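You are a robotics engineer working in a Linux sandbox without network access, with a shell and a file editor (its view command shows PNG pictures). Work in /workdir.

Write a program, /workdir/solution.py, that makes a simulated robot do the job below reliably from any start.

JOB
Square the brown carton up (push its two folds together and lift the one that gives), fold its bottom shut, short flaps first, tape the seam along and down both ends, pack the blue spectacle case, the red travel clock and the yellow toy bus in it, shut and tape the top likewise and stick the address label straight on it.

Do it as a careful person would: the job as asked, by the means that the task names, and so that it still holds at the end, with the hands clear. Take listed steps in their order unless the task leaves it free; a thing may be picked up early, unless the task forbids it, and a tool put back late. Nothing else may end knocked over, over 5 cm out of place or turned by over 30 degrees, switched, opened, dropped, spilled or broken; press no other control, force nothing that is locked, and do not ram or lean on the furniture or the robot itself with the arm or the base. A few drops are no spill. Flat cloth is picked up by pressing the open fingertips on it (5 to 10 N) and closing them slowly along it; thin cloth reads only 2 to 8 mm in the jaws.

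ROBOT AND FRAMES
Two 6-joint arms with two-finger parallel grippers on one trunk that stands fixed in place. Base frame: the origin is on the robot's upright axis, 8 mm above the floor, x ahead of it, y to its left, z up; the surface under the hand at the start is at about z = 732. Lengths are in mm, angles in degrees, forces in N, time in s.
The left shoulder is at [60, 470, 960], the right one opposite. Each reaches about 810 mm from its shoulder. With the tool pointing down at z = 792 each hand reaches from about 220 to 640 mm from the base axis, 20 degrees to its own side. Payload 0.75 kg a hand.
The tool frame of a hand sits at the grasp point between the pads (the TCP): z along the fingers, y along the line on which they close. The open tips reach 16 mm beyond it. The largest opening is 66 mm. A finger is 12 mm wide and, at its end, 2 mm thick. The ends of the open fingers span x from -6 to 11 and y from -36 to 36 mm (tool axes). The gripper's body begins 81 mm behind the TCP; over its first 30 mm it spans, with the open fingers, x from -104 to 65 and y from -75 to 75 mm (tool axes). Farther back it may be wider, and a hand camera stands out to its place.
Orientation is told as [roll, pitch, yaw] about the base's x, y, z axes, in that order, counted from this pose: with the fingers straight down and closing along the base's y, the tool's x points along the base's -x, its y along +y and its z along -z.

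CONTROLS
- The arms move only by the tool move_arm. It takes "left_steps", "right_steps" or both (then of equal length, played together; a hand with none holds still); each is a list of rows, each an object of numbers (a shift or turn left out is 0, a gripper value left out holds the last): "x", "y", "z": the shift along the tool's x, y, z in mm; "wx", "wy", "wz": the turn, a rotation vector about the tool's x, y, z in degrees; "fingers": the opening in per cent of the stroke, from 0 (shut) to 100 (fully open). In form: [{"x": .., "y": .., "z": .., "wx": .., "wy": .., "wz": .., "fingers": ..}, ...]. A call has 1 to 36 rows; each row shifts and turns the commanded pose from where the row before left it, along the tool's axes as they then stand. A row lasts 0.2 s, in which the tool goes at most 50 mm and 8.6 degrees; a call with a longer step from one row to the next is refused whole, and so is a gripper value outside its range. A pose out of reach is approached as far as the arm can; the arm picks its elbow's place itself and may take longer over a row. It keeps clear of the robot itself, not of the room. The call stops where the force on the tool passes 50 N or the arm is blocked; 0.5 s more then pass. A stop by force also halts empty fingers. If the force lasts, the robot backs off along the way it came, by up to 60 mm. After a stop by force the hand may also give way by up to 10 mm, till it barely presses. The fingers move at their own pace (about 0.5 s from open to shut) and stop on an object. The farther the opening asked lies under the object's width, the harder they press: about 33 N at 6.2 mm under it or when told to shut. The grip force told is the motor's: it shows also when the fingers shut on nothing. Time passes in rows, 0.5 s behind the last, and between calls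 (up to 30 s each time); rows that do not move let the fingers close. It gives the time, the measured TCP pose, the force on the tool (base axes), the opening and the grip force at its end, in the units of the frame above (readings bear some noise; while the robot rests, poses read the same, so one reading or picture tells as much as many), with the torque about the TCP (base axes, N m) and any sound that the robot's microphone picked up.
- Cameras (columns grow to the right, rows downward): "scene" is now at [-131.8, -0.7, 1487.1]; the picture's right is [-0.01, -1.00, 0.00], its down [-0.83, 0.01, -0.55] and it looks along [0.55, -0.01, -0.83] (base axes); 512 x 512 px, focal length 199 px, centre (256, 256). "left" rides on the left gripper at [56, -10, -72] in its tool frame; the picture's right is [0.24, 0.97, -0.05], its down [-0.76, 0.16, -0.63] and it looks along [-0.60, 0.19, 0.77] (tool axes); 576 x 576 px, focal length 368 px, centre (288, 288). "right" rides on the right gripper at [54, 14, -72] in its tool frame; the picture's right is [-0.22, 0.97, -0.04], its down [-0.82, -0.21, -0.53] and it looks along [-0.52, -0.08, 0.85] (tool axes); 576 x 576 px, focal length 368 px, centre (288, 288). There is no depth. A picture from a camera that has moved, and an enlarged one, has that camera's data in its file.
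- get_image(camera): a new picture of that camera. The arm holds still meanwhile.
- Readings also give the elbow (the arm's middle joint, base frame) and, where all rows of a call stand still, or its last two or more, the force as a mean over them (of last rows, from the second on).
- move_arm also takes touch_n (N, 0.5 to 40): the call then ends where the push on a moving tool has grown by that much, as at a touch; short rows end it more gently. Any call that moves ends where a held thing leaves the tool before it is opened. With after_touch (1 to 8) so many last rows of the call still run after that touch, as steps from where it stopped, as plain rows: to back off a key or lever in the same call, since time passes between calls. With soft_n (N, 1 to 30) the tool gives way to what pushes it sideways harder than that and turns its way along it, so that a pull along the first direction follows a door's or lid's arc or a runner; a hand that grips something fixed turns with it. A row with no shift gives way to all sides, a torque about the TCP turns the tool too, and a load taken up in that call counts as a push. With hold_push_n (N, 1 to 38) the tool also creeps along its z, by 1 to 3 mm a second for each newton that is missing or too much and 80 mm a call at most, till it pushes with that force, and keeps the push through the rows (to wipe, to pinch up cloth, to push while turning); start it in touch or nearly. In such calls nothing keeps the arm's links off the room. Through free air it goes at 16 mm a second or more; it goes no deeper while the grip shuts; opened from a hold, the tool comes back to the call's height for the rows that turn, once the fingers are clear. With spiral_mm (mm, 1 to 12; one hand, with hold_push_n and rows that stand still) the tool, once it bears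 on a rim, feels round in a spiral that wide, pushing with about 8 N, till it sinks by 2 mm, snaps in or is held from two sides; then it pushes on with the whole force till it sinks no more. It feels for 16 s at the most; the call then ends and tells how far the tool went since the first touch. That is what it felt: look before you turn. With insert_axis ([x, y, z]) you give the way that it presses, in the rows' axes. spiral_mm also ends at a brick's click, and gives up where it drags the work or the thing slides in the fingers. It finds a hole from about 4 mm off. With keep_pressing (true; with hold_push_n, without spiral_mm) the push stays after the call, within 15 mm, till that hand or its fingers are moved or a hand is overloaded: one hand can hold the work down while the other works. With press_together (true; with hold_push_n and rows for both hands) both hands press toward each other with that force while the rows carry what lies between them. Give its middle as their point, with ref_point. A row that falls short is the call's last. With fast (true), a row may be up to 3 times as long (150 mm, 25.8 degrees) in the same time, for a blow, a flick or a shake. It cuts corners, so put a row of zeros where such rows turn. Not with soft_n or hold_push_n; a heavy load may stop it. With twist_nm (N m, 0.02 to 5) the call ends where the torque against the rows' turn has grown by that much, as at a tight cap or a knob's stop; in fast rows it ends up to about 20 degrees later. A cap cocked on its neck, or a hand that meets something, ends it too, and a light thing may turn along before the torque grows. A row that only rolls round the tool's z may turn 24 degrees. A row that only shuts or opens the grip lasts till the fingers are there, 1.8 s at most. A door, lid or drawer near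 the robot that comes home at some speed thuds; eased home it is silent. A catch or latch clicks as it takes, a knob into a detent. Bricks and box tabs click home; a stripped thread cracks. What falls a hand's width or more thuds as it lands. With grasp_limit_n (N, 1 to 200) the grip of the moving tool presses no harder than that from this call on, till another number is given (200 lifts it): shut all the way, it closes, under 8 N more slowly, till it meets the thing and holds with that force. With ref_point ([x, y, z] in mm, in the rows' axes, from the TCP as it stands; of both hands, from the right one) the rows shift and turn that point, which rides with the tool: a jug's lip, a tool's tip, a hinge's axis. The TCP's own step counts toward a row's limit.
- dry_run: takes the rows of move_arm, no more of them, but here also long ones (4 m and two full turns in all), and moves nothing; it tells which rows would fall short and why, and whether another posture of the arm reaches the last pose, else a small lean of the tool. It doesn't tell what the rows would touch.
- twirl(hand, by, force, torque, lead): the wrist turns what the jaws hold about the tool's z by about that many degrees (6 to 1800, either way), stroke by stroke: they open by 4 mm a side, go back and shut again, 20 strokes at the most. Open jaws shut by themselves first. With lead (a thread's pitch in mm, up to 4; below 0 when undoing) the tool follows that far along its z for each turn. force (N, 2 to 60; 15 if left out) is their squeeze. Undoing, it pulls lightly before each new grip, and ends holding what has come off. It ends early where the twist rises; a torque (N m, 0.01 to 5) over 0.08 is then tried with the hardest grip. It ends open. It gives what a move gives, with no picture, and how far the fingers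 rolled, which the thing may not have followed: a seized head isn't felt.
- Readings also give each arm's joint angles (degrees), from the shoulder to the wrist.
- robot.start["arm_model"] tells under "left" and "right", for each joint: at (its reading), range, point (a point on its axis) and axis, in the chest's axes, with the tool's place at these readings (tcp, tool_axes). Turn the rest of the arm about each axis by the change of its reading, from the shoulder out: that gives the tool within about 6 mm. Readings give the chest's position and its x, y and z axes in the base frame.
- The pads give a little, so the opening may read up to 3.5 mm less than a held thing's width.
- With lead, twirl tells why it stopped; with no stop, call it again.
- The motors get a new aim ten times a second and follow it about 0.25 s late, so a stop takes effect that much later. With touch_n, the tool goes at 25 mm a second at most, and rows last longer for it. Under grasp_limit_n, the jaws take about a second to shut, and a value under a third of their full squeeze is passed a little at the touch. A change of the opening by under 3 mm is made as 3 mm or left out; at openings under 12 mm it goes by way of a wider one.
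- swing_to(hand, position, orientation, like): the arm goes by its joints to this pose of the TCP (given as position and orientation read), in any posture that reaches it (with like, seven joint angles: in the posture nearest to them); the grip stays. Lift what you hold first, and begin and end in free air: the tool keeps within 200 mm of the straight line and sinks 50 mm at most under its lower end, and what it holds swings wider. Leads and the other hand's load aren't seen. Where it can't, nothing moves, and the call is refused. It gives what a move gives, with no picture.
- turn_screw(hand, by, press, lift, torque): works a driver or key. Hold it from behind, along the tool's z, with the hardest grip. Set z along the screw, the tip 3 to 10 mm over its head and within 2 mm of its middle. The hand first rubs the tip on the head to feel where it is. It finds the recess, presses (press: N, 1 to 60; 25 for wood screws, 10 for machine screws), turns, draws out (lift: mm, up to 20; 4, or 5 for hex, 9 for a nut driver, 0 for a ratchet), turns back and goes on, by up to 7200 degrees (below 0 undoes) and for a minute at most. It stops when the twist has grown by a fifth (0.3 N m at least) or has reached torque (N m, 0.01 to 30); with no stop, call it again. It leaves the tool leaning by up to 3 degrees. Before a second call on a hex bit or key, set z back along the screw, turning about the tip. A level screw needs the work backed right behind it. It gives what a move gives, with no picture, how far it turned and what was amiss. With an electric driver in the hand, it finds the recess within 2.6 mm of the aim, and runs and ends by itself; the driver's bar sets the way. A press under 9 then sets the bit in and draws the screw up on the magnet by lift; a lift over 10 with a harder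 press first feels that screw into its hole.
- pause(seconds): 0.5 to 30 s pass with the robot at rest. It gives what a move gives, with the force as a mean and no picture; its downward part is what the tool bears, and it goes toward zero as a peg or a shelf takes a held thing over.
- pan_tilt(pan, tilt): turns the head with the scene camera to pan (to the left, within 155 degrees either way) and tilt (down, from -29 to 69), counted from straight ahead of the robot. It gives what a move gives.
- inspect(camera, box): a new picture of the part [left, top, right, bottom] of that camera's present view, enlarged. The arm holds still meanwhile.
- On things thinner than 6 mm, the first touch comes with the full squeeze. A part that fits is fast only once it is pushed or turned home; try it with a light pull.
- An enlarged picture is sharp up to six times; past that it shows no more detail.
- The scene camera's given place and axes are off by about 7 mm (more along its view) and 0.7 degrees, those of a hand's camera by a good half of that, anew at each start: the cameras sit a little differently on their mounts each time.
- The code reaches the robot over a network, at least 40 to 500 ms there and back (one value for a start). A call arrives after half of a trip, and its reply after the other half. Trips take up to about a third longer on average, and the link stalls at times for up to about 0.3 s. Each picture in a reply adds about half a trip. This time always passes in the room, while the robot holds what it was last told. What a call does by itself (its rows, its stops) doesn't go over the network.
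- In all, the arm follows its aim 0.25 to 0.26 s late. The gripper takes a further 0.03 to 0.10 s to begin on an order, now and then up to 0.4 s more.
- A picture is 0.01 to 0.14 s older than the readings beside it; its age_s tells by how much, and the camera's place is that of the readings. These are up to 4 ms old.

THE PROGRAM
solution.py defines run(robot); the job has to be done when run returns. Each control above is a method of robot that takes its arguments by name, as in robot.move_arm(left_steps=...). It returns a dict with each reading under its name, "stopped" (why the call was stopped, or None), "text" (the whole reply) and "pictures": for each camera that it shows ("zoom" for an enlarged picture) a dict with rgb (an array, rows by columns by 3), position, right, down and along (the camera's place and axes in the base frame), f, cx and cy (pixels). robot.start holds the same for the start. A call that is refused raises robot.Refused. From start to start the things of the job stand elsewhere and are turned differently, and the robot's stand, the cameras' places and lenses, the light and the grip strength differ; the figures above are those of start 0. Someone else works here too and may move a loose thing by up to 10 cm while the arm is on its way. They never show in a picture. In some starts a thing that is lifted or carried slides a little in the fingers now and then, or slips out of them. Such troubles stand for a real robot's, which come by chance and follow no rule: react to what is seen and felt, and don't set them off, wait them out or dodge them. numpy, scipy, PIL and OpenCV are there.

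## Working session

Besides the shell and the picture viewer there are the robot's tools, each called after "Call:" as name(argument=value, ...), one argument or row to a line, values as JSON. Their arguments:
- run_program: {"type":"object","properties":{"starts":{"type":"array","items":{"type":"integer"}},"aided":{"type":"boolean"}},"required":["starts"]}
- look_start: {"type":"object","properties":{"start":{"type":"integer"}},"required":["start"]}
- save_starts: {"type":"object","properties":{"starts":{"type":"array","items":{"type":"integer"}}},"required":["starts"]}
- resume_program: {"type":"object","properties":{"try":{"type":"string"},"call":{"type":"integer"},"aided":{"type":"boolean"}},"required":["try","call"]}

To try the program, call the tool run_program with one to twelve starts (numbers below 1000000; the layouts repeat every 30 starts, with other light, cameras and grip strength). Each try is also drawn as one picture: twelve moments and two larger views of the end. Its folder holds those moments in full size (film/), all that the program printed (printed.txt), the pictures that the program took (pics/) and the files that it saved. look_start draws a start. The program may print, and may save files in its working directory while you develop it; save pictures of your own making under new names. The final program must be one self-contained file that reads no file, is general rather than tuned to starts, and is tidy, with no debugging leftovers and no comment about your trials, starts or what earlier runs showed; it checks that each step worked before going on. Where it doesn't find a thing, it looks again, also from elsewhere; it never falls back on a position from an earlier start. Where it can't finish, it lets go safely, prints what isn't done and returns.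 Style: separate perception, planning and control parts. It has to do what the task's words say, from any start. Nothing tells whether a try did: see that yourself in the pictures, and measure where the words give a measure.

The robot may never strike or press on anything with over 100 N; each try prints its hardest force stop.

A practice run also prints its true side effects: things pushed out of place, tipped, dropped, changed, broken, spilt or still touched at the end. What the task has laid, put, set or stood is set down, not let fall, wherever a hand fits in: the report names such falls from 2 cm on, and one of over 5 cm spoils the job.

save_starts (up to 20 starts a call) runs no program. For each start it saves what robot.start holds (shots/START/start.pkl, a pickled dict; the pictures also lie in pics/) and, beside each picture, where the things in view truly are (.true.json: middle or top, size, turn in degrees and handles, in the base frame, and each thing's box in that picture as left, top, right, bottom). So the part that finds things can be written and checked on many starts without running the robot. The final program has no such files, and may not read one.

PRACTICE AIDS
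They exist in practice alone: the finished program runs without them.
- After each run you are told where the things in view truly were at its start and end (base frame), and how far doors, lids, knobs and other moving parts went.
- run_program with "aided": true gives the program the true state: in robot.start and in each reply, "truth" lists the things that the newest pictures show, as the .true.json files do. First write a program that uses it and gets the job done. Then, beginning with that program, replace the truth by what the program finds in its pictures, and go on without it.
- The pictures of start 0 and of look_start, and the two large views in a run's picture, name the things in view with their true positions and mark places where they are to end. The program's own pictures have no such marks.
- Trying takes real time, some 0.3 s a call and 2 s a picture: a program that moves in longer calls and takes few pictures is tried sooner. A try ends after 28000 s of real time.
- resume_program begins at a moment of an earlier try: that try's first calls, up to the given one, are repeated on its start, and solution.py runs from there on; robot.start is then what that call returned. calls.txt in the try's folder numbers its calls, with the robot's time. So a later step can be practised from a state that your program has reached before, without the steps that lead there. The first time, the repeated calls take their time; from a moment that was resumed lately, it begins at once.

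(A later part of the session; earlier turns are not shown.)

```bash
cd /workdir/dev; cat > e1.py <<'E'
from sub import *
between('g_','    def survey(self):','    def look_at_gun(','''    def survey(self):
        """Find what is on the table; gives the name of the first thing that is missing, but for the items."""
        def find(finder, kind, places):
            thing = self._masked(finder, kind).find(kind, places)
            self.things.update({kind: thing} if thing else {})
            return thing

        self.things, self.carton, ahead = {}, None, vec(480, -170, self.table)
        whole = Finder(self.view(ahead, 860), ahead)
        whole.edges.ignore(grown(whole.picture.hidden, 8))
        for kind, offset, reach in ((LEAFLET, (160, -130, 0), (200, 380)), (TABLE, (80, -10, 0), (170, 320))):
            if not find(whole, kind, area(ahead + offset, *reach, 8)):
                return kind.name
        left, right = (Finder(self.view(point, reach), point) for point, reach in
                       zip(self.things[TABLE].pose.at([(-130, 330, 0), (-130, -200, 0)]), (400, 460)))
        for finder, kind in ((left, LABEL), (left, CASE), (left, CLOCK), (left, BUS), (right, GUN)):
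            if not find(finder, kind, self.places(finder.near, 440, 6)) and kind not in ITEMS:
                return kind.name
        edges = self._masked(right, Carton).edges
        self.carton = match_carton(edges, Carton.flat(upright(*right.near + (-30, 250, 0), -90)), 280, 60, 0, 0)
        return None if edges.quality(self.carton.lines(edges.picture))[0] > 0.17 else 'carton'

    def _masked(self, finder, sought):
        """A finder that is blind to the things other than the one sought."""
        others = set(self.things) - self.taken - {TABLE, sought}
        finder.ignore([solid for other in others for solid in self.solids(other)])
        finder.ignore(self.carton.solids() if self.carton else [])
        return finder

    def is_gone(self, kind):
        """Whether a thing's outline is missing where the hand leaves it in view."""
        thing = self.things[kind]
        finder = self._masked(Finder(self.view(thing.middle, 130 + 0.4 * thing.size[0]), thing.middle), kind)
        quality, length = finder.edges.quality(thing.lines(finder.picture))
        log('there', round(quality, 2), round(length))
        return length > 40 and quality < 0.18

    def find_in(self, picture, kind, near, reach):
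        """Find a thing in a picture, within some mm of a point."""
        thing = self._masked(Finder(picture, near), kind).find(kind, self.places(near, reach, 5))
        if thing:
            old, alike = self.things.get(kind, thing), {CLOCK: 90, CASE: 180, BUS: 180}.get(kind, 360)
            yaw = old.pose.yaw + wrap(thing.pose.yaw - old.pose.yaw, alike)
            self.things[kind] = thing = thing._replace(pose=upright(*thing.pose.p, yaw))
        log('found', kind.name, thing and (f0(thing.middle), round(thing.pose.yaw), round(thing.score, 2)))
        return thing

    def look_for(self, kind, reach=130):
        """Find a thing again within some mm of where it was."""
        old = self.things[kind]
        return self.find_in(self.view(old.middle, reach + 0.4 * old.size[0]), kind, old.middle, reach)

''')
sub('g_','''        loose = [self.things[kind] for kind in (GUN, *ITEMS) if kind not in self.taken and kind not in but]
        return self.fixtures() + [box for thing in loose for box in thing.boxes()]
''','''        loose = self.lying(kind for kind in (GUN, *ITEMS) if kind not in but)
        return self.fixtures() + [box for thing in loose for box in thing.boxes()]
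''')
sub('g_','''    def loose_items(self):
        return [self.things[kind] for kind in ITEMS if kind not in self.taken]
''','''    def lying(self, kinds):
        """Those of some things that are known to lie on the table."""
        return [self.things[kind] for kind in kinds if kind in self.things and kind not in self.taken]
''')
for f in ('k_','n_'): sub(f,'loose_items()','lying(ITEMS)',0)
sub('c_','''            pixels = np.clip(self.project(corners), -1e4, 1e4)
            cv2.fillConvexPoly(mask, cv2.convexHull(np.round(pixels * 8).astype(np.int32)), 1, shift=3)
''','''            pixels = np.clip(self.project(corners), -1e4, 1e4)[self.camera.local(corners)[:, 2] > 10]
            if len(pixels):
                cv2.fillConvexPoly(mask, cv2.convexHull(np.round(pixels * 8).astype(np.int32)), 1, shift=3)
''')
sub('d_','150, 150, 150)])','150, 150, 150)]) & ~picture.hidden')
sub('m_','''        plate = Box(ROBOT_PLATE.pose, vec(-60, *ROBOT_PLATE.low[1:]), ROBOT_PLATE.high)
        solids += [box.corners() for box in (plate, *ARM_BASES)]
        picture.hidden = picture.cover(solids, 1''','''        picture.hidden = picture.cover(solids + TRUNK_SOLIDS, 1''')
sub('m_','arm.width)[:2], 15)','arm.width)[:2] + TRUNK_SOLIDS, 15)')
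sub('b_','''@functools.lru_cache(maxsize=None)
def hand_points''','''TRUNK_SOLIDS = [edge_points(box.corners(), 30) for box in (ROBOT_PLATE, *ARM_BASES)]


@functools.lru_cache(maxsize=None)
def hand_points''')
sub('b_','''WIDEST = 66.0
''','''WIDEST = 66.0
IN_SIGHT = vec(-125, 10, 175)                       # a point amid the view of a hand's camera, in tool axes
''')
sub('i_','''class FoldGrip(''','''def plan_peek(scene, side, spot):
    """A pose from which a hand's camera sees a spot on the table that is hidden from the head's."""
    room = Room(side, scene.boxes() + [scene.carton.box, scene.top(-60)])
    axes = (tool_axes(-SIDES[side] * facing, lean) for facing, lean in around((105, 135, 75, 45), (-10, 5, -25)))
    return room.choose(([Pose(spot - each @ IN_SIGHT, each)] for each in axes), 30)


class FoldGrip(''')
between('n_','    def find(self, kind):','    def find_carton(','''    def peek_for(self, side, kind):
        """Look for a thing with a hand's camera: where it was, and along the robot's own front."""
        scene = self.scene
        spots = [thing.middle for thing in scene.lying([kind])]
        for spot in spots + [vec(210, SIDES[side] * y, scene.table) for y in (350, 150, -50)]:
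            plan = plan_peek(scene, side, spot)
            if plan:
                self.travel(side, plan.option[0], WIDEST)
                if scene.find_in(self.rig.hand_view(side), kind, spot, 160):
                    return scene.things[kind]
        raise Trouble(f'the {kind.name} is nowhere to be seen')

    def find(self, kind):
        side = 'right' if kind is GUN else 'left'
        self.park(side)
        thing = self.from_elsewhere(lambda: self.scene.look_for(kind) or self.scene.look_for(kind, 320), SIDES)
        return thing or self.peek_for(side, kind)

''')
sub('n_','''            raise Trouble(f'the {self.scene.survey()} is nowhere to be seen')
''','''            raise Trouble(f'the {self.scene.survey() or "table"} is nowhere to be seen')
        for kind in ITEMS:
            if kind not in self.scene.things:
                self.peek_for('left', kind)
''')
E
python3 e1.py; grep -n "_finder\|loose_items" ../src/*.py *.py; cat ../src/p_job.py ../src/q_job.py
```

```text
e1.py:60:sub('g_','''    def loose_items(self):
e1.py:66:for f in ('k_','n_'): sub(f,'loose_items()','lying(ITEMS)',0)
# ======================================================================================
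# The job
# ======================================================================================

class Squaring(Worker):
    """Opening the flat carton into a square tube."""

    undercut = 2.5      # how far under the right fold's crease the fingertips' edges take it

    def find_lying_carton(self):
        """Find the carton, however far it is open."""
        carton = self.find_carton(self.scene.carton, shear=90)
        return self.find_carton(carton._replace(corner=FLAT), shear=0) if FLAT < carton.corner < 7 else carton

    def slide_flat_carton(self, place):
        """With both hands, or a part of the way with the right hand where the left cannot reach."""
        carton, boxes = self.scene.carton, self.scene.boxes()
        plans, other_hand = {}, []
        for side in SIDES:
            plans[side] = plan_drag(side, dragged_at(carton, side), dragged_at(place, side), boxes + other_hand)
            other_hand = [box for pose in plans[side].option or [] for box in hand_boxes(pose)]
        if plans['left'].slack < 0.5:
            place = carton._replace(base=carton.base.toward(place.base, 0.7))
            spots = [dragged_at(each, 'left').toward(dragged_at(each), 0.6) for each in (carton, place)]
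            plans = {'right': plan_drag('right', *spots, boxes)}
        if not plans['right']:
            raise Trouble('the flat carton is out of reach')
        self.drag({side: plan.option for side, plan in plans.items()})
        self.scene.carton = place

    def make_room(self):
        """Bring the flat carton to where both hands can open it, with what is in the way put aside."""
        for _ in range(9):
            carton = self.find_lying_carton()
            place, in_the_way = plan_flat_place(self.scene)
            log('room', f0([*(dragged_at(place).p - dragged_at(carton).p)[:2], place.base.yaw - carton.base.yaw]), *[k.name.split()[1] for k in in_the_way])
            if in_the_way:
                self.put_aside(in_the_way[0])
            elif place is not carton:
                self.slide_flat_carton(place)
            else:
                return carton
        raise Trouble('the flat carton does not come to where it can be opened')

    def press_folds(self, grips, carton, corners, force, down=0.0, step=10):
        """Lead the folds through some shapes of the carton while pushing them together.

        Till the carton is half open, the left fingertips also bear on the table."""
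        goals = {side: [] for side in grips}
        for corner in corners:
            shape = carton._replace(corner=max(corner, carton.corner))
            push = force * shape.tube.R @ unit(LENGTH * EX + WIDTH * shape.across)
            pushes = {'left': push * (1, 1, 0) - 8 * UP * (corner < HALF_OPEN), 'right': -push - down * UP}
            for side, grip in grips.items():
                goals[side].append(Goal(grip.pose(shape), None, pushes[side]))
        if not self.rig.move(step=step, rest=1, **goals):
            raise Mishap('the hands were stopped at the folds')

    def take_folds(self, grips, carton):
        """Feel for the table beside both folds, and slide the carton up against the left fingertips."""
        poses = {side: grip.pose(carton, 6, -6) for side, grip in grips.items()}
        self.rig.move(step=6, rest=1, **{side: [pose, Goal(pose, None, -4 * UP)] for side, pose in poses.items()})
        edges = {side: grip.edge(self.arms[side].pose) for side, grip in grips.items()}
        rises = {side: max(edges[side][2] - grip.edge(poses[side])[2], -3) for side, grip in grips.items()}
        if max(rises.values()) > 5:
            raise Mishap('a finger came down on the carton')
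        left, right = grips['left']._replace(rise=rises['left']), grips['right']._replace(rise=rises['right'] - self.undercut)
        slid = carton._replace(base=carton.base @ upright(carton.base.local(edges['left'])[0], 0, 0, 0))
        height = right.pose(slid).p[2]
        for _ in range(3):
            self.rig.move(step=3, right=[right.pose(carton, 6), right.pose(slid, -2)])
            error = self.arms['right'].pose.p[2] - height
            log('height', round(error, 1))
            if abs(error) < 1:
                break
            right = right._replace(rise=right.rise - error)
        grips = {'left': left, 'right': right}
        self.press_folds(grips, slid, [FLAT], 8, step=4)
        return grips, slid

    def open_folds(self, grips, carton):
        """Push the folds together and lift the right one, harder and harder till it gives."""
        opened = carton._replace(corner=max(carton.corner, 42))
        for force in (13, 17, 21):
            self.press_folds(grips, carton, [13], force, step=6)
            self.press_folds(grips, carton, [opened.corner], 9)
            span = norm(np.subtract(*(grip.edge(self.arms[side].pose) for side, grip in grips.items())))
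            excess = span - norm(LENGTH * EX + WIDTH * opened.across)
            log('span', force, round(excess, 1))
            if abs(excess) < 14:
                return
            if excess < 0:
                break
        else:
            self.press_folds(grips, carton, [FLAT], 5)
        self.undercut = np.clip(self.undercut - 1.3 * np.sign(excess), 0, 5)
        ways = {side: self.arms[side].pose.shifted(-SIDES[side] * 6 * carton.base.R[:, 0]) for side in SIDES}
        self.rig.move(step=10, **{side: [pose.shifted(3 * UP), pose.shifted(60 * UP)] for side, pose in ways.items()})
        raise Mishap('the folds do not give' if excess > 0 else 'a fold has slipped off the fingertips')

    def overbend(self, grips, carton):
        """Carry the right fold on, far past square, since the creases spring back."""
        right = {'right': grips['right']}
        backed = {'left': BACKSTOP, **right}
        self.press_folds({'left': BACKSTOP._replace(lean=grips['left'].lean), **right}, carton, [HALF_OPEN], 7)
        carton = plan_bending_place(self.scene, carton, grips['right'], self.scene.boxes()).option or carton
        self.scene.carton = carton._replace(corner=80.0)
        self.press_folds(backed, carton, (HALF_OPEN, 75, PAST_SQUARE), 7, down=2)
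        self.press_folds(backed, carton, [PAST_SQUARE], 5, down=14)
        self.rig.move(left=[BACKSTOP.pose(carton, *away) for away in ((5, 20), (20, 100), (110, 140))])
        self.press_folds(right, carton, (105, 120, OVERBENT), 4, down=12)
        self.rig.move(step=10, right=[grips['right'].pose(carton._replace(corner=corner), 0, up)
                                      for corner, up in ((125, 0), (110, 0), (95, 3), (85, 10), (85, 70))])

    @persistent
    def square_up(self):
        planned = self.make_room()
        grips = plan_opening(planned, self.scene.boxes()).option
        self.travel_both({side: Goal(grip.pose(planned, 12, 35), FOLD_WIDTHS[side]) for side, grip in grips.items()})
        carton = self.find_carton(planned, shear=0)
        self.check_unmoved(carton.base, planned.base)
        grips, carton = self.take_folds(grips, carton)
        self.open_folds(grips, carton)
        self.overbend(grips, carton)
        if self.find_lying_carton().corner < 70:
            raise Mishap('the carton does not stay square')


class Folding(Squaring):
    """Standing the tube up, and bending its flaps."""

    def look_over(self, guess, **latitude):
        """Find the carton with both hands out of the way."""
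        self.scene.carton = guess
        self.park(*SIDES)
        return self.find_carton(guess, **latitude)

    @persistent
    def stand_up(self):
        """Lift the tube by a bottom flap and stand it on its head."""
        def slacks(site, boxes):
            yield plan_squeeze(site._replace(corner=90.0), boxes, 180).slack
            yield from closing_slacks(scene, site._replace(corner=90.0), boxes)
            yield plan_lift_by_flap(carton, site.base, boxes).slack

        scene, carton = self.scene, self.look_over(self.scene.carton)
        if not carton.lying:
            return
        site = self.clear_site([carton._replace(base=base, lying=False) for base in sites(scene.table)], slacks)
        near, grasp, lifted, above, down = plan_lift_by_flap(carton, site.base, scene.boxes()).option
        self.travel('right', near, 50)
        self.check_unmoved(self.find_carton(carton).tube, carton.tube)
        self.rig.move(step=10, right=grasp)
        self.grasp('right', Carton, Load.held_by(down, [site.box], CARTON_WEIGHT), BOARD)
        self.rig.move(step=15, right=lifted)
        self.check_hold('right')
        self.travel('right', above)
        self.set_down('right', down, 21)
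        self.release('right', 40)
        self.withdraw('right', 60)
        self.look_over(site, shear=20, bend=15)

    def squeeze(self, holds, force=0.0, off=0.0, step=14):
        if not self.rig.move(step=step, turn=5, **{side: [hold.goal(side, force, off) for hold in holds] for side in SIDES}):
            raise Mishap('the hands were stopped at the carton')

    def carry(self, site):
        """Take the standing carton between both hands and set it down on a site."""
        carton = self.scene.carton
        first, *between, last = plan_carrying(carton, site, self.scene.boxes()).option
        self.travel_both({side: first.raised(40).goal(side, off=18) for side in SIDES})
        self.check_unmoved(self.find_carton(carton, shear=0).base, carton.base)
        self.squeeze([first], off=18)
        self.squeeze([first], step=6)
        self.squeeze([first, first.raised(15)], SQUEEZE, step=5)
        self.squeeze(between, SQUEEZE)
        for height in range(15, -12, -5):
            self.squeeze([last.raised(height)], SQUEEZE, step=6)
            if max(arm.shortfall[2] for arm in self.arms.values()) < -3:
                break
        self.scene.carton = site
        self.squeeze([last.raised(height + 3)], step=6)
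        self.squeeze([last, last.raised(60)], off=18)
        self.look_over(site, bend=0 if site.shut else 15)

    def bring_to_site(self, options, needs):
        """Have the carton stand at the first of some options at which needs(scene, carton, boxes) are met."""
        def slacks(site, boxes):
            if site is not carton:
                yield plan_squeeze(site, boxes, 0).slack
            yield from needs(self.scene, site, boxes)
            if site is not carton:
                yield 2 * plan_carrying(carton, site, boxes).slack

        carton = self.scene.carton
        site = self.clear_site(options, slacks)
        if site is not carton:
            self.carry(site)

    def settle(self, needs):
        """The carton, after it has been carried elsewhere if some needs are not met where it stands."""
        for _ in range(4):
            carton = self.scene.carton
            if least(functools.partial(needs, self.scene, boxes=self.scene.boxes()))(carton) > 0:
                return carton
            self.bring_to_site([carton] + [carton._replace(base=base) for base in sites(self.scene.table)], needs)
        raise Trouble('the carton does not come to where it can be worked on')

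    def bend_flaps(self, planner, needs, rests, pinches=None):
        """Carry out a stroke of both hands, whose last two goals lead away again; gives the angles of the flaps.

        `rests` tells at what angles it should leave which flaps."""
        carton = self.settle(needs)
        ways = planner(carton, self.scene.boxes()).option
        if not ways:
            raise Trouble('the flaps are out of reach')
        self.travel_both({side: way[0] for side, way in ways.items()})
        self.check_unmoved(self.find_carton(carton, shear=0).base, carton.base)
        if self.rig.move(step=9, rest=2, **{side: way[:-2] for side, way in ways.items()}) and pinches:
            self.rig.grip(**pinches)
            self.rig.grip(left=WIDEST, right=WIDEST)
        self.rig.move(step=12, **{side: way[-2:] for side, way in ways.items()})
        flaps = vec(*[rests.get(k, angle) for k, angle in enumerate(carton.flaps)])
        return self.look_over(carton._replace(flaps=flaps, corner=89.0), bend=100).flaps[list(rests)]

    @persistent
    def pinch_short_flaps(self):
        """Pinch the flaps far past square, so that they stay down; the bottom's not so far that they rise inside."""
        carton = self.scene.carton
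        pinches = {side: 14 if carton.under or 45 < carton.flaps[k] < 86 else 19 for side, k in SHORT_FLAPS.items()}
        return self.bend_flaps(plan_short_flaps, closing_slacks, {LEFT: 90, RIGHT: 90}, pinches)

    def fold_short_flaps(self):
        for allowed in (7, 11, 16, 24):
            if np.maximum(90 - self.pinch_short_flaps(), 0).sum() < allowed:
                return
        raise Trouble('the short flaps do not stay down')

    @persistent
    def fold_long_flaps(self):
        if self.bend_flaps(plan_long_flaps, closing_slacks, {FRONT: 48, BACK: 48}).min() < 36:
            raise Mishap('the long flaps do not stay in')

    @persistent
    def spread_flaps(self):
        if self.bend_flaps(plan_spreading, filling_slacks, {FRONT: SPREAD, BACK: SPREAD}).max() > SPREAD + 11:
            raise Mishap('the long flaps do not stay apart')

    @persistent
    def turn_over(self):
        if not self.look_over(self.scene.carton).under:
            self.bring_to_site([Carton.standing(base, 90.0) for base in sites(self.scene.table)], filling_slacks)
```

```bash
cd /workdir; cat src/r_job.py; cat build.py
```

```text
class Taping(Folding):
    """Taping the seam with the gun in the right hand, while the left holds the carton."""

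    gun_home = None     # where the gun lay when it was taken
    gun_seats = ()      # the tool's pose in the gun's frame: as last seen, and as it was at first

    def take_gun(self, grasp):
        gun = self.scene.things[GUN]
        self.straddle('right', GUN, gun.pose @ grasp, 54)
        self.grasp('right', GUN, gun_load(grasp), 26)
        self.gun_home, self.gun_seats = self.gun_home or gun, [grasp, grasp]
        self.shift({'right': 100 * UP}, step=20)
        self.check_hold('right')

    def lay_gun(self, place):
        """Put the gun down; False if the hand cannot get there."""
        grasp = best_of(self.gun_seats, lambda grasp: 3 * gun_slack(self.scene, place, grasp)).option
        if grasp:
            self.travel('right', (place @ grasp).shifted(50 * UP))
            self.set_down('right', place @ grasp, 11)
            self.release('right', 54)
            self.scene.things[GUN] = self.scene.things[GUN]._replace(pose=place)
            self.withdraw('right', 70)
        return bool(grasp)

    def move_gun(self, place):
        grasp = place and plan_gun_move(self.scene, place).option
        if not grasp:
            raise Trouble('the tape gun is out of reach')
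        self.take_gun(grasp)
        self.lay_gun(place)

    @persistent
    def wield_gun(self):
        """Hold the gun upright beside the carton and see how it sits in the jaws."""
        arm = self.arms['right']
        if 'right' not in self.held:
            self.find(GUN)
            grasp = plan_gun_grasp(self.scene).option
            if not grasp:
                self.move_gun(plan_gun_rest(self.scene).option)
                raise Mishap('the tape gun had to be laid ready')
            self.take_gun(grasp)
        grasp = self.gun_seats[0]
        self.travel('right', BESIDE_RIGHT_END.goal(self.scene.carton, grasp).pose)
        gun = self.from_elsewhere(lambda: self.scene.look_at_gun(arm.pose @ grasp.inverse()))
        if not gun:
            raise Trouble('the tape gun is not to be seen in the hand')
        self.gun_seats[0] = grasp = gun.inverse() @ arm.pose
        arm.load = gun_load(grasp)
        if taping_slack(self.scene.carton, self.scene.boxes(), grasp) <= 0:
            self.put_gun_down()
            raise Mishap('the tape gun has turned in the jaws')

    def put_gun_down(self):
        if 'right' in self.held and not self.lay_gun(self.gun_home.pose):
            rest = plan_gun_rest(self.scene).option
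            if not (rest and self.lay_gun(rest)):
                raise Trouble('there is no place for the tape gun')

    @persistent
    def put_gun_back(self):
        self.put_gun_down()
        gun, home = self.find(GUN), self.gun_home
        if norm(gun.middle - home.middle) > 20 or gun.pose.gap(home.pose)[1] > 10:
            self.move_gun(home.pose)
            raise Mishap('the tape gun was not at its place')
        self.gun_home = None

    def hold_down(self, planner):
        """Press on the long flaps with the left hand till they lie flat."""
        above, down = planner(self.scene.carton, self.scene.boxes()).option
        self.travel('left', above.pose, above.width)
        for more in (0, 6, 12):
            self.rig.move(step=8, rest=1, left=down._replace(push=down.push - more * UP))
            if abs(self.arms['left'].shortfall[2]) < 6:
                return
        raise Mishap('the long flaps do not lie flat')

    def roll_along(self, stretches):
        """Press the roller along each stretch; go over it again, and harder, if no tape is heard to come off."""
        carton, grasp = self.scene.carton, self.gun_seats[0]
        for stretch in stretches:
            for effort, tracks in ((1.0, stretch), (1.3, stretch[-2:])):
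                self.rig.heard.clear()
                rolled = self.rig.move(step=6, turn=3, right=[track.goal(carton, grasp, effort) for track in tracks])
                self.check_hold('right')
                if not rolled or norm(self.arms['right'].shortfall) > 22:
                    raise Mishap('the roller has left its way')
                if 'rip' in self.rig.heard:
                    break

    def cut_tape(self):
        for track in CUTS:
            if 'snap' not in self.rig.heard[-1:]:
                self.rig.move(step=8, turn=2, right=track.goal(self.scene.carton, self.gun_seats[0], 0.7))

    @persistent
    def tape_seam(self):
        if least(functools.partial(closing_slacks, self.scene, boxes=self.scene.boxes()))(self.scene.carton) <= 0:
            self.put_gun_down()
        carton = self.settle(closing_slacks)
        self.wield_gun()
        self.travel('left', *plan_seam_hold(carton, self.scene.boxes()).option[0][:2])
        self.check_unmoved(self.find_carton(carton, ['left'], shear=0).base, carton.base)
        self.scene.carton, grasp = carton, self.gun_seats[0]
        self.hold_down(plan_seam_hold)
        self.rig.move(step=12, right=[UP_AND_OVER[0][0].goal(carton, grasp, off=off) for off in (25, 5)])
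        self.roll_along(UP_AND_OVER)
        self.scene.carton = carton = carton._replace(flaps=np.full(4, 90.0))
        self.shift({'left': 30 * UP}, step=10)
        self.hold_down(plan_side_hold)
        self.roll_along(ON_AND_DOWN)
        self.cut_tape()
        self.rig.move(step=10, right=[track.goal(carton, grasp) for track in AWAY])
        self.shift({'left': 30 * UP}, step=10)
        self.park('left')
        self.wield_gun()
        self.put_gun_back()
        self.check_tape()

    def check_tape(self):
        plan = plan_end_view(self.look_over(self.scene.carton), self.scene.boxes())
        if not self.scene.seam_is_taped():
            raise Mishap('the tape has gaps')
        if plan:
            self.travel('right', plan.option, WIDEST)
            if not self.scene.right_end_is_taped(self.rig.hand_view('right')):
                raise Mishap('the tape does not reach down the right end')


class Packing(Taping):
    """Putting the items in."""

    @persistent
    def pack_item(self, kind):
        scene = self.scene
        if self.scene.is_packed(kind):
            scene.taken.add(kind)
            return
        self.settle(filling_slacks)
        plan = plan_packing(scene, self.find(kind))
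        if not plan:
            self.put_aside(kind)
            raise Mishap(f'the {kind.name} had to be laid ready')
        thing, lean = plan.option
        grasp = item_grasp(thing, lean)
        self.pick_up(thing, grasp)
        for _ in range(3):
            planned = scene.carton
            if packing_slack(planned, scene.fixtures(), thing, lean) <= 0:
                self.put_down(thing, thing.pose, grasp)
                raise Mishap('the carton has been moved out of reach')
            high, entering, low, tool = packing_way(planned, thing, lean)
            self.travel('left', high)
            if self.find_carton(planned, shear=0).base.gap(planned.base)[0] < 10 and not self.stood_back:
                break
        self.rig.move(step=12, left=[entering, low])
        self.check_hold('left')
        self.set_down('left', tool, 16)
        self.release('left', min(self.arms['left'].width + 11, WIDEST))
        self.rig.move(step=10, left=[tool @ upright(0, 0, -35, 0), entering, high])
        self.look_over(planned)
        if not scene.is_packed(kind):
            raise Mishap(f'the {kind.name} is not in the carton')
        scene.taken.add(kind)

    def pack(self):
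        for kind in ITEMS:
            self.pack_item(kind)


class Labelling(Packing):
    """Sticking the label on: the left hand lays it down, the right one presses it."""

    @persistent
    def take_label(self):
        self.look_over(self.scene.carton)
        self.find(LABEL)
        grip = plan_label(self.scene, self.settle(labelling_slacks), self.scene.boxes()).option
        near, before, *onto, peeled, lifted = grip.taking(self.scene)
        self.travel('left', near, 30)
        if self.scene.is_gone(LABEL):
            raise Mishap('the label is not where it was')
        self.rig.move(step=6, left=[before, *onto])
        self.rig.grip(left=0)
        self.rig.move(step=6, left=[peeled, lifted])
        return grip

    def bring_label(self, grip):
        """Carry the label to above its place on the carton; gives that place."""
        for _ in range(3):
            carton, boxes = self.scene.carton, self.scene.boxes()
            if min(laying_slack(carton, boxes, grip), plan_smoothing(carton, boxes).slack) <= 0:
                raise Trouble('the carton has been moved out of reach')
            self.arms['left'].load = HELD_LABEL
            self.travel('left', grip.laying(carton.rim @ LABEL_PLACE)[0])
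            self.arms['left'].load = NO_LOAD
            if self.find_carton(carton, ['right'], shear=0).base.gap(carton.base)[0] < 10:
                break
        return self.scene.carton.rim @ LABEL_PLACE

    @persistent
    def lay_label(self):
        """Lay the label on the carton, anew if it lies askew; gives the poses by which the hand lets go of it."""
        grip = self.take_label()
        aim = place = self.bring_label(grip)
        for tries_left in (2, 1, 0):
            self.rig.move(step=5, left=grip.laying(aim))
            seen = self.from_elsewhere(lambda: self.scene.look_at_label(place))
            if seen and (abs(seen.yaw - place.yaw) < 3 or not tries_left):
                return grip.leaving(aim)
            self.rig.move(step=5, left=grip.laying(aim)[::-1])
            if not seen:
                raise Mishap('the label has not come along')
            aim = place @ seen.inverse() @ aim

    def dab(self, spots, width, stay=False):
        """Press both right fingertips on the label at some spots along it."""
        carton = self.scene.carton
        axes = plan_smoothing(carton, self.scene.boxes()).option
        if axes is None:
            raise Trouble('the label is out of the right hand\'s reach')
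        goals = [Goal(tip_pose((carton.rim @ LABEL_PLACE).at((x, 0, height)), axes), width, -force * UP)
                 for x in spots for height, force in ((9, 0), (0, 0), (0, 10), (0, 10), (0, 10), (0, 0), (9, 0))]
        if norm(self.arms['right'].tip - goals[0].pose.p) > 60:
            self.travel('right', goals[0].pose.shifted(40 * UP), width)
        self.rig.move(step=8, right=goals[:-2] if stay else goals)

    def stick_label(self):
        leaving = self.lay_label()
        self.dab((40, 14, -8), 44, stay=True)
        self.rig.grip(left=9)
        self.rig.move(step=4, left=leaving)
        self.shift({'right': 9 * UP}, step=8)
        self.dab(steps(48, 16), 54)
        self.dab(-steps(48, 16), 18)
        self.withdraw('right', 60)
        place = self.look_over(self.scene.carton).rim @ LABEL_PLACE
        seen = self.from_elsewhere(lambda: self.scene.look_at_label(place))
        if not seen or abs(seen.yaw - place.yaw) > 5:
            raise Trouble('the label does not lie straight on the carton')


"""build.py final | build.py step,step,... [RUN CHECKPOINT] [extra.py]"""
import sys,glob,zlib,base64,re
a=sys.argv[1:]; extra=''.join(open(x).read() for x in a if x.endswith('.py')); a=[x for x in a if not x.endswith('.py')]
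s=''.join(open(f).read() for f in sorted(glob.glob('/workdir/src/[a-y]_*.py')))
if a[0]!='final':
    st=''
    if len(a)>1:
        d=glob.glob(f'/workdir/runs/{a[1]}')[0]; st=base64.b64encode(zlib.compress(open(f'{d}/cp_{a[2]}.pkl','rb').read())).decode()
        print(d,re.findall(f'== {a[2]} done (#\\d+)',open(d+'/log.txt').read()))
    s+=open('/workdir/src/z_dev.py').read()+extra+f'\nSTATE={st!r}\n'
    if ':' in a[0]:
        lo,hi=a[0].split(':'); s+=f'_N=[n for n,_ in Job.STEPS]\nDEV_STEPS=_N[_N.index({lo!r}) if {lo!r} else 0:_N.index({hi!r})+1 if {hi!r} else None]\n'
    else: s+=f'DEV_STEPS={a[0].split(",")!r}\n'
open('/workdir/solution.py','w').write(s.rstrip()+'\n'); compile(s,'solution.py','exec')
```

```bash
cd /workdir/dev; cat stubs.py; cat s.sh; python3 - <<'E'
import pickle,numpy as np
DB=pickle.load(open('db.pkl','rb'))
if not DB[0].get('lf'):
    for d in DB.values():
        a=np.radians(d['LEAFLET'][2]); d['LEAFLET']=list(d['LEAFLET']); d['LEAFLET'][0]-=20*np.cos(a); d['LEAFLET'][1]-=20*np.sin(a); d['lf']=1; d.pop('real',None)
    DB[21]['TABLE']=[449,-342,-13.9,1,1]; DB[22]['TABLE']=[575,-96,6.4,1,1]
    pickle.dump(DB,open('db.pkl','wb'))
E
sed -i 's/int(run\[:3\])<50/int(run[:3])<71/' upd.py; time OMP_NUM_THREADS=1 python3 sim.py square_up: 0,3; cd ..; python3 build.py :
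```

```text
job.check_hold=lambda *a:True
sc.look_at_gun=lambda g:g
sc.seam_is_taped=lambda:True
sc.look_at_label=lambda g:Thing(LABEL,g,np.ones(3),1)
def _mk():
    done=set(); rel=job.release
    def release(side,w):
        if side=='left' and sc.carton.box.distance(job.arms['left'].tip)<0: done.add(job.held[side][0])
        rel(side,w)
    job.release=release; sc.is_packed=lambda k:k in done
_mk()
sc.is_gone=lambda k:False
sc.right_end_is_taped=lambda p:True
job.rig.hand_view=lambda s:None
sc.look_at_label=lambda g:g
#!/bin/bash
# short log without the truth's angles
bash /workdir/dev/l.sh "$@" | sed 's/ [a-z]*f=[-0-9]*//g; s/ [a-z]w=[0-9]*//g; s/<<lambda>//; s/colours_in<//' | grep -v '^  File'
0 7s sim742 [395, -90, -44]   
3 20s sim850 [365, -170, -44]   
real	0m20.854s
user	0m27.185s
sys	0m0.120s
```

Call:
run_program(
  starts=[0,3,12,15,22,6],
  aided=true,
)

```text
start 0: the program ran to its end; ended at 413 s after 186 calls; force stops 0; side effects: wj gun is still touched; picture: runs/071_start0/film.png
truly, at the start (base frame, mm): brown carton middle [372.0, -144.0, 733.0], turned -93.0 degrees; blue spectacle case middle [333.0, 194.0, 751.0], turned -2.0 degrees; brown carton inside top [327.0, -141.0, 805.0], turned -93.0 degrees; red travel clock middle [341.0, 298.0, 744.0], turned -43.0 degrees; yellow toy bus middle [354.0, 102.0, 752.0], turned -39.0 degrees; address label middle [507.0, 48.0, 807.0], turned -120.0 degrees; brown carton left bottom flap middle [292.0, -104.0, 740.0], turned to 0.0 degrees (shut 90.0, open 0.0); brown carton front bottom flap middle [286.0, -139.0, 733.0], turned to 0.0 degrees (shut 90.0, open 0.0); label feeder middle [529.0, 35.0, 769.0], turned -120.0 degrees; brown carton left wall middle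 [374.0, -109.0, 740.0], turned to 2.0 degrees (shut 90.0, open 0.0); brown carton back bottom flap middle [277.0, -278.0, 742.0], turned to 0.0 degrees (shut 90.0, open 0.0); brown carton left top flap middle [456.0, -113.0, 740.0], turned to 0.0 degrees (shut 90.0, open 0.0); brown carton back wall middle [363.0, -283.0, 742.0], turned to 178.0 degrees (shut 90.0, open 0.0); brown carton front top flap middle [458.0, -149.0, 733.0], turned to 0.0 degrees (shut 90.0, open 0.0); brown carton back top flap middle [450.0, -288.0, 742.0], turned to 0.0 degrees (shut 90.0, open 0.0)
truly, at the end (base frame, mm): brown carton middle [349.0, -182.0, 853.0], turned -49.0 degrees; blue spectacle case middle [333.0, 194.0, 751.0], turned -2.0 degrees; brown carton inside top [403.0, -134.0, 898.0], turned -49.0 degrees; red travel clock middle [341.0, 298.0, 744.0], turned -43.0 degrees; yellow toy bus middle [354.0, 102.0, 752.0], turned -39.0 degrees; address label middle [507.0, 48.0, 807.0], turned -120.0 degrees; red tape gun middle [555.0, -294.0, 1048.0], turned 5.0 degrees; brown carton right wall middle [476.0, -216.0, 853.0], turned to 87.5 degrees (shut 90.0, open 0.0); brown carton back bottom flap middle [434.0, -115.0, 904.0], turned to 90.0 degrees (shut 90.0, open 0.0); brown carton front bottom flap middle [376.0, -158.0, 904.0], turned to 90.0 degrees (shut 90.0, open 0.0); brown carton back wall middle [461.0, -91.0, 853.0], turned to 92.5 degrees (shut 90.0, open 0.0); brown carton left bottom flap middle [357.0, -84.0, 900.0], turned to 89.7 degrees (shut 90.0, open 0.0); parcel leaflet middle [763.0, -280.0, 864.0], turned -91.0 degrees; brown carton left wall middle [335.0, -56.0, 853.0], turned to 87.5 degrees (shut 90.0, open 0.0); brown carton front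 top flap middle [350.0, -181.0, 767.0], turned to 0.7 degrees (shut 90.0, open 0.0); brown carton left top flap middle [335.0, -56.0, 771.0], turned to -0.0 degrees (shut 90.0, open 0.0)
truly, parts that move: brown carton left bottom flap turns from 90 (shut) to 0 (open) degrees: 0 at the start, 0 to 157.1 on the way, 89.7 at the end; brown carton front bottom flap turns from 90 (shut) to 0 (open) degrees: 0 at the start, -0.3 to 90.3 on the way, 90 at the end; brown carton left wall turns from 90 (shut) to 0 (open) degrees: 2 at the start, 2 to 135 on the way, 87.5 at the end; brown carton back bottom flap turns from 90 (shut) to 0 (open) degrees: 0 at the start, -15.5 to 90.3 on the way, 90 at the end; brown carton left top flap turns from 90 (shut) to 0 (open) degrees: 0 at the start, 0 to 0 on the way, -0 at the end; brown carton back wall turns from 90 (shut) to 0 (open) degrees: 178 at the start, 45 to 178 on the way, 92.5 at the end; brown carton front top flap turns from 90 (shut) to 0 (open) degrees: 0 at the start, 0 to 3.5 on the way, 0.7 at the end; brown carton back top flap turns from 90 (shut) to 0 (open) degrees: 0 at the start, -1.9 to 0.4 on the way, 0.1 at the end
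Once more, since the roller has left its way.
Once more, since the roller has left its way.
Once more, since the roller has left its way.
FAILED tape_bottom #186 Trouble('the carton is not to be seen in the shape that it should have')

start 3: the program ran to its end; ended at 577 s after 227 calls; force stops 0; side effects: none; picture: runs/071_start3/film.png
truly, at the start (base frame, mm): blue spectacle case middle [415.0, 109.0, 754.0], turned -143.0 degrees; brown carton inside top [321.0, -287.0, 811.0], turned -88.0 degrees; red travel clock middle [542.0, 88.0, 750.0], turned -95.0 degrees; yellow toy bus middle [378.0, -53.0, 759.0], turned 178.0 degrees; address label middle [586.0, -107.0, 812.0], turned -79.0 degrees; brown carton back top flap middle [457.0, -422.0, 748.0], turned to 0.0 degrees (shut 90.0, open 0.0); brown carton back wall middle [370.0, -425.0, 748.0], turned to 178.0 degrees (shut 90.0, open 0.0); brown carton front top flap middle [452.0, -283.0, 739.0], turned to 0.0 degrees (shut 90.0, open 0.0); brown carton left top flap middle [447.0, -248.0, 745.0], turned to 0.0 degrees (shut 90.0, open 0.0); brown carton left wall middle [364.0, -251.0, 745.0], turned to 2.0 degrees (shut 90.0, open 0.0); brown carton back bottom flap middle [284.0, -429.0, 748.0], turned to 0.0 degrees (shut 90.0, open 0.0); brown carton front bottom flap middle [279.0, -289.0, 739.0], turned to 0.0 degrees (shut 90.0, open 0.0); brown carton left bottom flap middle [282.0, -253.0, 745.0], turned to 0.0 degrees (shut 90.0, open 0.0); parcel leaflet middle [726.0, -440.0, 870.0], turned -102.0 degrees; red tape gun middle [347.0, -689.0, 766.0], turned 48.0 degrees; label feeder middle [612.0, -102.0, 775.0], turned -79.0 degrees
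truly, at the end (base frame, mm): brown carton middle [399.0, -91.0, 883.0], turned -43.0 degrees; blue spectacle case middle [415.0, 109.0, 754.0], turned -143.0 degrees; red travel clock middle [542.0, 88.0, 750.0], turned -95.0 degrees; yellow toy bus middle [410.0, 247.0, 759.0], turned 178.0 degrees; address label middle [586.0, -107.0, 812.0], turned -79.0 degrees; red tape gun middle [352.0, -690.0, 766.0], turned 44.0 degrees
truly, parts that move: brown carton back top flap turns from 90 (shut) to 0 (open) degrees: 0 at the start, -0.6 to 1.8 on the way, 0.1 at the end; brown carton back wall turns from 90 (shut) to 0 (open) degrees: 178 at the start, 45 to 178 on the way, 91.9 at the end; brown carton front top flap turns from 90 (shut) to 0 (open) degrees: 0 at the start, -0.3 to 1.8 on the way, 1.2 at the end; brown carton left top flap turns from 90 (shut) to 0 (open) degrees: 0 at the start, 0 to 0 on the way, 0 at the end; brown carton left wall turns from 90 (shut) to 0 (open) degrees: 2 at the start, 2 to 135 on the way, 88.1 at the end; brown carton back bottom flap turns from 90 (shut) to 0 (open) degrees: 0 at the start, -16.9 to 90.4 on the way, 90.3 at the end; brown carton front bottom flap turns from 90 (shut) to 0 (open) degrees: 0 at the start, -1.1 to 90.3 on the way, 90.2 at the end; brown carton left bottom flap turns from 90 (shut) to 0 (open) degrees: 0 at the start, 0 to 158.2 on the way, 89.9 at the end
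FAILED spread_flaps #227 Trouble('there is no room to work on the table')

start 12: the program ran to its end; ended at 1153 s after 446 calls; force stops 12, the hardest at 87 N; side effects: none; picture: runs/071_start12/film.png
truly, at the start (base frame, mm): brown carton middle [365.0, -114.0, 743.0], turned -84.0 degrees; blue spectacle case middle [412.0, 321.0, 761.0], turned 117.0 degrees; brown carton inside top [320.0, -119.0, 815.0], turned -84.0 degrees; red travel clock middle [386.0, 110.0, 754.0], turned 55.0 degrees; yellow toy bus middle [562.0, 364.0, 762.0], turned -8.0 degrees; address label middle [594.0, 112.0, 817.0], turned -130.0 degrees; brown carton left wall middle [361.0, -79.0, 750.0], turned to 2.0 degrees (shut 90.0, open 0.0); brown carton left bottom flap middle [279.0, -88.0, 750.0], turned to 0.0 degrees (shut 90.0, open 0.0); brown carton front bottom flap middle [279.0, -124.0, 743.0], turned to 0.0 degrees (shut 90.0, open 0.0); brown carton left top flap middle [443.0, -70.0, 750.0], turned to 0.0 degrees (shut 90.0, open 0.0); brown carton front top flap middle [450.0, -104.0, 743.0], turned to 0.0 degrees (shut 90.0, open 0.0); brown carton back wall middle [380.0, -253.0, 752.0], turned to 178.0 degrees (shut 90.0, open 0.0); brown carton back bottom flap middle [295.0, -263.0, 752.0], turned to 0.0 degrees (shut 90.0, open 0.0); brown carton back top flap middle [466.0, -243.0, 752.0], turned to 0.0 degrees (shut 90.0, open 0.0); label feeder middle [614.0, 96.0, 779.0], turned -130.0 degrees; red tape gun middle [479.0, -459.0, 770.0], turned 8.0 degrees
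truly, at the end (base frame, mm): brown carton middle [445.0, -57.0, 794.0], turned -40.0 degrees; blue spectacle case middle [431.0, -104.0, 768.0], turned 139.0 degrees; red travel clock middle [402.0, -116.0, 801.0], turned 139.0 degrees; yellow toy bus middle [381.0, -145.0, 767.0], turned -44.0 degrees; address label middle [410.0, -93.0, 846.0], turned -131.0 degrees; red tape gun middle [486.0, -458.0, 770.0], turned 16.0 degrees
truly, parts that move: brown carton left wall turns from 90 (shut) to 0 (open) degrees: 2 at the start, 2 to 135 on the way, 88.5 at the end; brown carton left bottom flap turns from 90 (shut) to 0 (open) degrees: 0 at the start, 0 to 158.8 on the way, 89.7 at the end; brown carton front bottom flap turns from 90 (shut) to 0 (open) degrees: 0 at the start, 0 to 90.4 on the way, 90 at the end; brown carton left top flap turns from 90 (shut) to 0 (open) degrees: 0 at the start, -0.8 to 171.9 on the way, 97.9 at the end; brown carton front top flap turns from 90 (shut) to 0 (open) degrees: 0 at the start, -70.2 to 90.3 on the way, 90.3 at the end; brown carton back wall turns from 90 (shut) to 0 (open) degrees: 178 at the start, 45 to 178 on the way, 91.5 at the end; brown carton back bottom flap turns from 90 (shut) to 0 (open) degrees: 0 at the start, -16 to 90.5 on the way, 90 at the end; brown carton back top flap turns from 90 (shut) to 0 (open) degrees: 0 at the start, -70.1 to 90.4 on the way, 90.3 at the end
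Once more, since the roller has left its way.
Once more, since the roller has left its way.
Once more, since the roller has left its way.
Once more, since a thing is not where it was.
Once more, since the roller has left its way.
Once more, since the roller has left its way.
Once more, since a thing is not where it was.

start 15: the program ran to its end; ended at 161 s after 86 calls; force stops 0; side effects: none; picture: runs/071_start15/film.png
truly, at the start (base frame, mm): blue spectacle case middle [322.0, -76.0, 764.0], turned -120.0 degrees; brown carton inside top [233.0, -404.0, 820.0], turned -111.0 degrees; red travel clock middle [584.0, 41.0, 761.0], turned -32.0 degrees; yellow toy bus middle [463.0, -9.0, 766.0], turned 85.0 degrees; address label middle [534.0, -173.0, 822.0], turned -110.0 degrees; brown carton left top flap middle [364.0, -416.0, 755.0], turned to 0.0 degrees (shut 90.0, open 0.0); brown carton front top flap middle [356.0, -451.0, 748.0], turned to 0.0 degrees (shut 90.0, open 0.0); brown carton left wall middle [287.0, -387.0, 755.0], turned to 2.0 degrees (shut 90.0, open 0.0); brown carton left bottom flap middle [210.0, -358.0, 755.0], turned to 0.0 degrees (shut 90.0, open 0.0); brown carton back top flap middle [306.0, -581.0, 757.0], turned to 0.0 degrees (shut 90.0, open 0.0); brown carton back wall middle [225.0, -551.0, 757.0], turned to 178.0 degrees (shut 90.0, open 0.0); parcel leaflet middle [680.0, -509.0, 879.0], turned -102.0 degrees; label feeder middle [559.0, -182.0, 784.0], turned -110.0 degrees; red tape gun middle [280.0, -753.0, 776.0], turned -47.0 degrees
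truly, at the end (base frame, mm): brown carton middle [275.0, -420.0, 748.0], turned -111.0 degrees; blue spectacle case middle [322.0, -76.0, 764.0], turned -120.0 degrees; brown carton inside top [233.0, -404.0, 820.0], turned -111.0 degrees; red travel clock middle [584.0, 41.0, 761.0], turned -32.0 degrees; yellow toy bus middle [463.0, -9.0, 766.0], turned 85.0 degrees; address label middle [534.0, -173.0, 822.0], turned -110.0 degrees; brown carton back wall middle [225.0, -551.0, 757.0], turned to 178.0 degrees (shut 90.0, open 0.0); brown carton back top flap middle [306.0, -581.0, 757.0], turned to 0.0 degrees (shut 90.0, open 0.0); brown carton front top flap middle [356.0, -451.0, 748.0], turned to 0.0 degrees (shut 90.0, open 0.0); brown carton left wall middle [287.0, -387.0, 755.0], turned to 2.0 degrees (shut 90.0, open 0.0); brown carton left top flap middle [364.0, -416.0, 755.0], turned to 0.0 degrees (shut 90.0, open 0.0); brown carton left bottom flap middle [210.0, -358.0, 755.0], turned to 0.0 degrees (shut 90.0, open 0.0); red tape gun middle [280.0, -753.0, 776.0], turned -47.0 degrees
truly, parts that move: brown carton left top flap turns from 90 (shut) to 0 (open) degrees: 0 at the start, 0 to 0 on the way, 0 at the end; brown carton front top flap turns from 90 (shut) to 0 (open) degrees: 0 at the start, 0 to 0 on the way, 0 at the end; brown carton left wall turns from 90 (shut) to 0 (open) degrees: 2 at the start, 2 to 2 on the way, 2 at the end; brown carton left bottom flap turns from 90 (shut) to 0 (open) degrees: 0 at the start, 0 to 0 on the way, 0 at the end; brown carton back top flap turns from 90 (shut) to 0 (open) degrees: 0 at the start, 0 to 0 on the way, 0 at the end; brown carton back wall turns from 90 (shut) to 0 (open) degrees: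 178 at the start, 178 to 178 on the way, 178 at the end
FAILED get_ready #86 Trouble('the carton is nowhere to be seen')

start 22: the program ran to its end; ended at 533 s after 214 calls; force stops 0; side effects: none; picture: runs/071_start22/film.png
truly, at the start (base frame, mm): brown carton middle [442.0, -37.0, 741.0], turned -98.0 degrees; blue spectacle case middle [206.0, 353.0, 757.0], turned 89.0 degrees; brown carton inside top [398.0, -31.0, 813.0], turned -98.0 degrees; red travel clock middle [299.0, 363.0, 752.0], turned 169.0 degrees; yellow toy bus middle [257.0, 120.0, 760.0], turned 8.0 degrees; address label middle [486.0, 161.0, 815.0], turned -65.0 degrees; red tape gun middle [445.0, -460.0, 768.0], turned 57.0 degrees; label feeder middle [510.0, 172.0, 777.0], turned -65.0 degrees; brown carton left bottom flap middle [366.0, 9.0, 747.0], turned to 0.0 degrees (shut 90.0, open 0.0); brown carton right wall middle [418.0, -210.0, 744.0], turned to 2.0 degrees (shut 90.0, open 0.0); brown carton left wall middle [447.0, -2.0, 747.0], turned to 2.0 degrees (shut 90.0, open 0.0); brown carton right top flap middle [500.0, -222.0, 744.0], turned to -0.0 degrees (shut 90.0, open 0.0); brown carton front bottom flap middle [357.0, -25.0, 741.0], turned to 0.0 degrees (shut 90.0, open 0.0); brown carton back wall middle [423.0, -175.0, 750.0], turned to 178.0 degrees (shut 90.0, open 0.0); brown carton back top flap middle [508.0, -187.0, 750.0], turned to 0.0 degrees (shut 90.0, open 0.0); brown carton back bottom flap middle [337.0, -163.0, 750.0], turned to 0.0 degrees (shut 90.0, open 0.0)
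truly, at the end (base frame, mm): brown carton middle [297.0, -124.0, 861.0], turned -30.0 degrees; blue spectacle case middle [206.0, 353.0, 757.0], turned 89.0 degrees; brown carton inside top [332.0, -61.0, 905.0], turned -30.0 degrees; red travel clock middle [299.0, 363.0, 752.0], turned 169.0 degrees; yellow toy bus middle [257.0, 120.0, 760.0], turned 8.0 degrees; address label middle [486.0, 161.0, 815.0], turned -65.0 degrees; red tape gun middle [600.0, -405.0, 789.0], turned 73.0 degrees; parcel leaflet middle [792.0, -156.0, 872.0], turned -77.0 degrees; brown carton right top flap middle [427.0, -116.0, 778.0], turned to 1.1 degrees (shut 90.0, open 0.0); brown carton right bottom flap middle [398.0, -97.0, 906.0], turned to 92.1 degrees (shut 90.0, open 0.0); sliding bathroom door middle [959.0, -424.0, 1160.0], slid to 1057.9 (shut 0.0, open 1090.0)
truly, parts that move: brown carton left bottom flap turns from 90 (shut) to 0 (open) degrees: 0 at the start, 0 to 160.7 on the way, 89.9 at the end; brown carton right wall turns from 90 (shut) to 0 (open) degrees: 2 at the start, 2 to 135 on the way, 87.2 at the end; brown carton left wall turns from 90 (shut) to 0 (open) degrees: 2 at the start, 2 to 135 on the way, 87.3 at the end; brown carton right top flap turns from 90 (shut) to 0 (open) degrees: -0 at the start, -0 to 1.1 on the way, 1.1 at the end; brown carton front bottom flap turns from 90 (shut) to 0 (open) degrees: 0 at the start, -1.4 to 90.3 on the way, 46.3 at the end; brown carton back wall turns from 90 (shut) to 0 (open) degrees: 178 at the start, 45 to 178 on the way, 92.8 at the end; brown carton back top flap turns from 90 (shut) to 0 (open) degrees: 0 at the start, -0.2 to 1.7 on the way, -0.2 at the end; brown carton back bottom flap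 turns from 90 (shut) to 0 (open) degrees: 0 at the start, -16.6 to 90.3 on the way, 45.9 at the end
Once more, since the right hand has missed or lost what it was to hold.
Once more, since the right hand has missed or lost what it was to hold.
Once more, since a finger came down on the tape gun.
Once more, since the right hand has missed or lost what it was to hold.
Once more, since a finger came down on the tape gun.
Once more, since the right hand has missed or lost what it was to hold.
Once more, since a finger came down on the tape gun.
FAILED tape_bottom #214 Trouble('a finger came down on the tape gun')

start 6: the program ran to its end; ended at 608 s after 233 calls; force stops 0; side effects: none; picture: runs/071_start6/film.png
truly, at the start (base frame, mm): brown carton middle [453.0, -69.0, 736.0], turned -77.0 degrees; blue spectacle case middle [570.0, 219.0, 751.0], turned 59.0 degrees; brown carton inside top [409.0, -79.0, 807.0], turned -77.0 degrees; red travel clock middle [398.0, 332.0, 747.0], turned -32.0 degrees; yellow toy bus middle [454.0, 198.0, 753.0], turned -152.0 degrees; address label middle [596.0, 51.0, 809.0], turned -87.0 degrees; brown carton left bottom flap middle [364.0, -53.0, 742.0], turned to 0.0 degrees (shut 90.0, open 0.0); brown carton front bottom flap middle [368.0, -88.0, 736.0], turned to 0.0 degrees (shut 90.0, open 0.0); brown carton left wall middle [445.0, -35.0, 742.0], turned to 2.0 degrees (shut 90.0, open 0.0); brown carton back bottom flap middle [399.0, -225.0, 744.0], turned to 0.0 degrees (shut 90.0, open 0.0); brown carton back wall middle [483.0, -206.0, 744.0], turned to 178.0 degrees (shut 90.0, open 0.0); brown carton left top flap middle [525.0, -17.0, 742.0], turned to 0.0 degrees (shut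 90.0, open 0.0); brown carton front top flap middle [537.0, -50.0, 736.0], turned to 0.0 degrees (shut 90.0, open 0.0); brown carton back top flap middle [568.0, -187.0, 744.0], turned to 0.0 degrees (shut 90.0, open 0.0); label feeder middle [622.0, 53.0, 771.0], turned -87.0 degrees
truly, at the end (base frame, mm): brown carton middle [388.0, -136.0, 855.0], turned -36.0 degrees; blue spectacle case middle [570.0, 219.0, 751.0], turned 59.0 degrees; brown carton inside top [430.0, -78.0, 900.0], turned -36.0 degrees; red travel clock middle [398.0, 332.0, 747.0], turned -32.0 degrees; yellow toy bus middle [454.0, 198.0, 753.0], turned -152.0 degrees; address label middle [592.0, 55.0, 809.0], turned -89.0 degrees; brown carton right wall middle [516.0, -140.0, 855.0], turned to 90.7 degrees (shut 90.0, open 0.0); red tape gun middle [627.0, -173.0, 763.0], turned -147.0 degrees; brown carton right top flap middle [515.0, -140.0, 773.0], turned to 1.1 degrees (shut 90.0, open 0.0); brown carton front bottom flap middle [409.0, -107.0, 906.0], turned to 90.2 degrees (shut 90.0, open 0.0); brown carton back bottom flap middle [450.0, -48.0, 907.0], turned to 88.6 degrees (shut 90.0, open 0.0); brown carton front top flap middle [388.0, -137.0, 769.0], turned to -1.0 degrees (shut 90.0, open 0.0); brown carton back wall middle [471.0, -19.0, 855.0], turned to 89.3 degrees (shut 90.0, open 0.0); parcel leaflet middle [863.0, -174.0, 867.0], turned -98.0 degrees; brown carton left bottom flap middle [372.0, -35.0, 902.0], turned to 89.9 degrees (shut 90.0, open 0.0); brown carton left wall middle [343.0, -15.0, 855.0], turned to 90.7 degrees (shut 90.0, open 0.0)
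truly, parts that move: brown carton left bottom flap turns from 90 (shut) to 0 (open) degrees: 0 at the start, 0 to 146.8 on the way, 89.9 at the end; brown carton front bottom flap turns from 90 (shut) to 0 (open) degrees: 0 at the start, -11.5 to 90.3 on the way, 90.2 at the end; brown carton left wall turns from 90 (shut) to 0 (open) degrees: 2 at the start, 2 to 135 on the way, 90.7 at the end; brown carton back bottom flap turns from 90 (shut) to 0 (open) degrees: 0 at the start, -13 to 90.3 on the way, 88.6 at the end; brown carton back wall turns from 90 (shut) to 0 (open) degrees: 178 at the start, 45 to 178 on the way, 89.3 at the end; brown carton left top flap turns from 90 (shut) to 0 (open) degrees: 0 at the start, 0 to 4.1 on the way, 0.3 at the end; brown carton front top flap turns from 90 (shut) to 0 (open) degrees: 0 at the start, -15.7 to 1.5 on the way, -1 at the end; brown carton back top flap turns from 90 (shut) to 0 (open) degrees: 0 at the start, 0 to 20.1 on the way, 6.8 at the end
Once more, since the long flaps do not stay in.
Once more, since the right hand has missed or lost what it was to hold.
Once more, since the tape gun had to be laid ready.
Once more, since the right hand has missed or lost what it was to hold.
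Once more, since the right hand has missed or lost what it was to hold.
FAILED tape_bottom #233 Trouble('the tape gun is out of reach')
```

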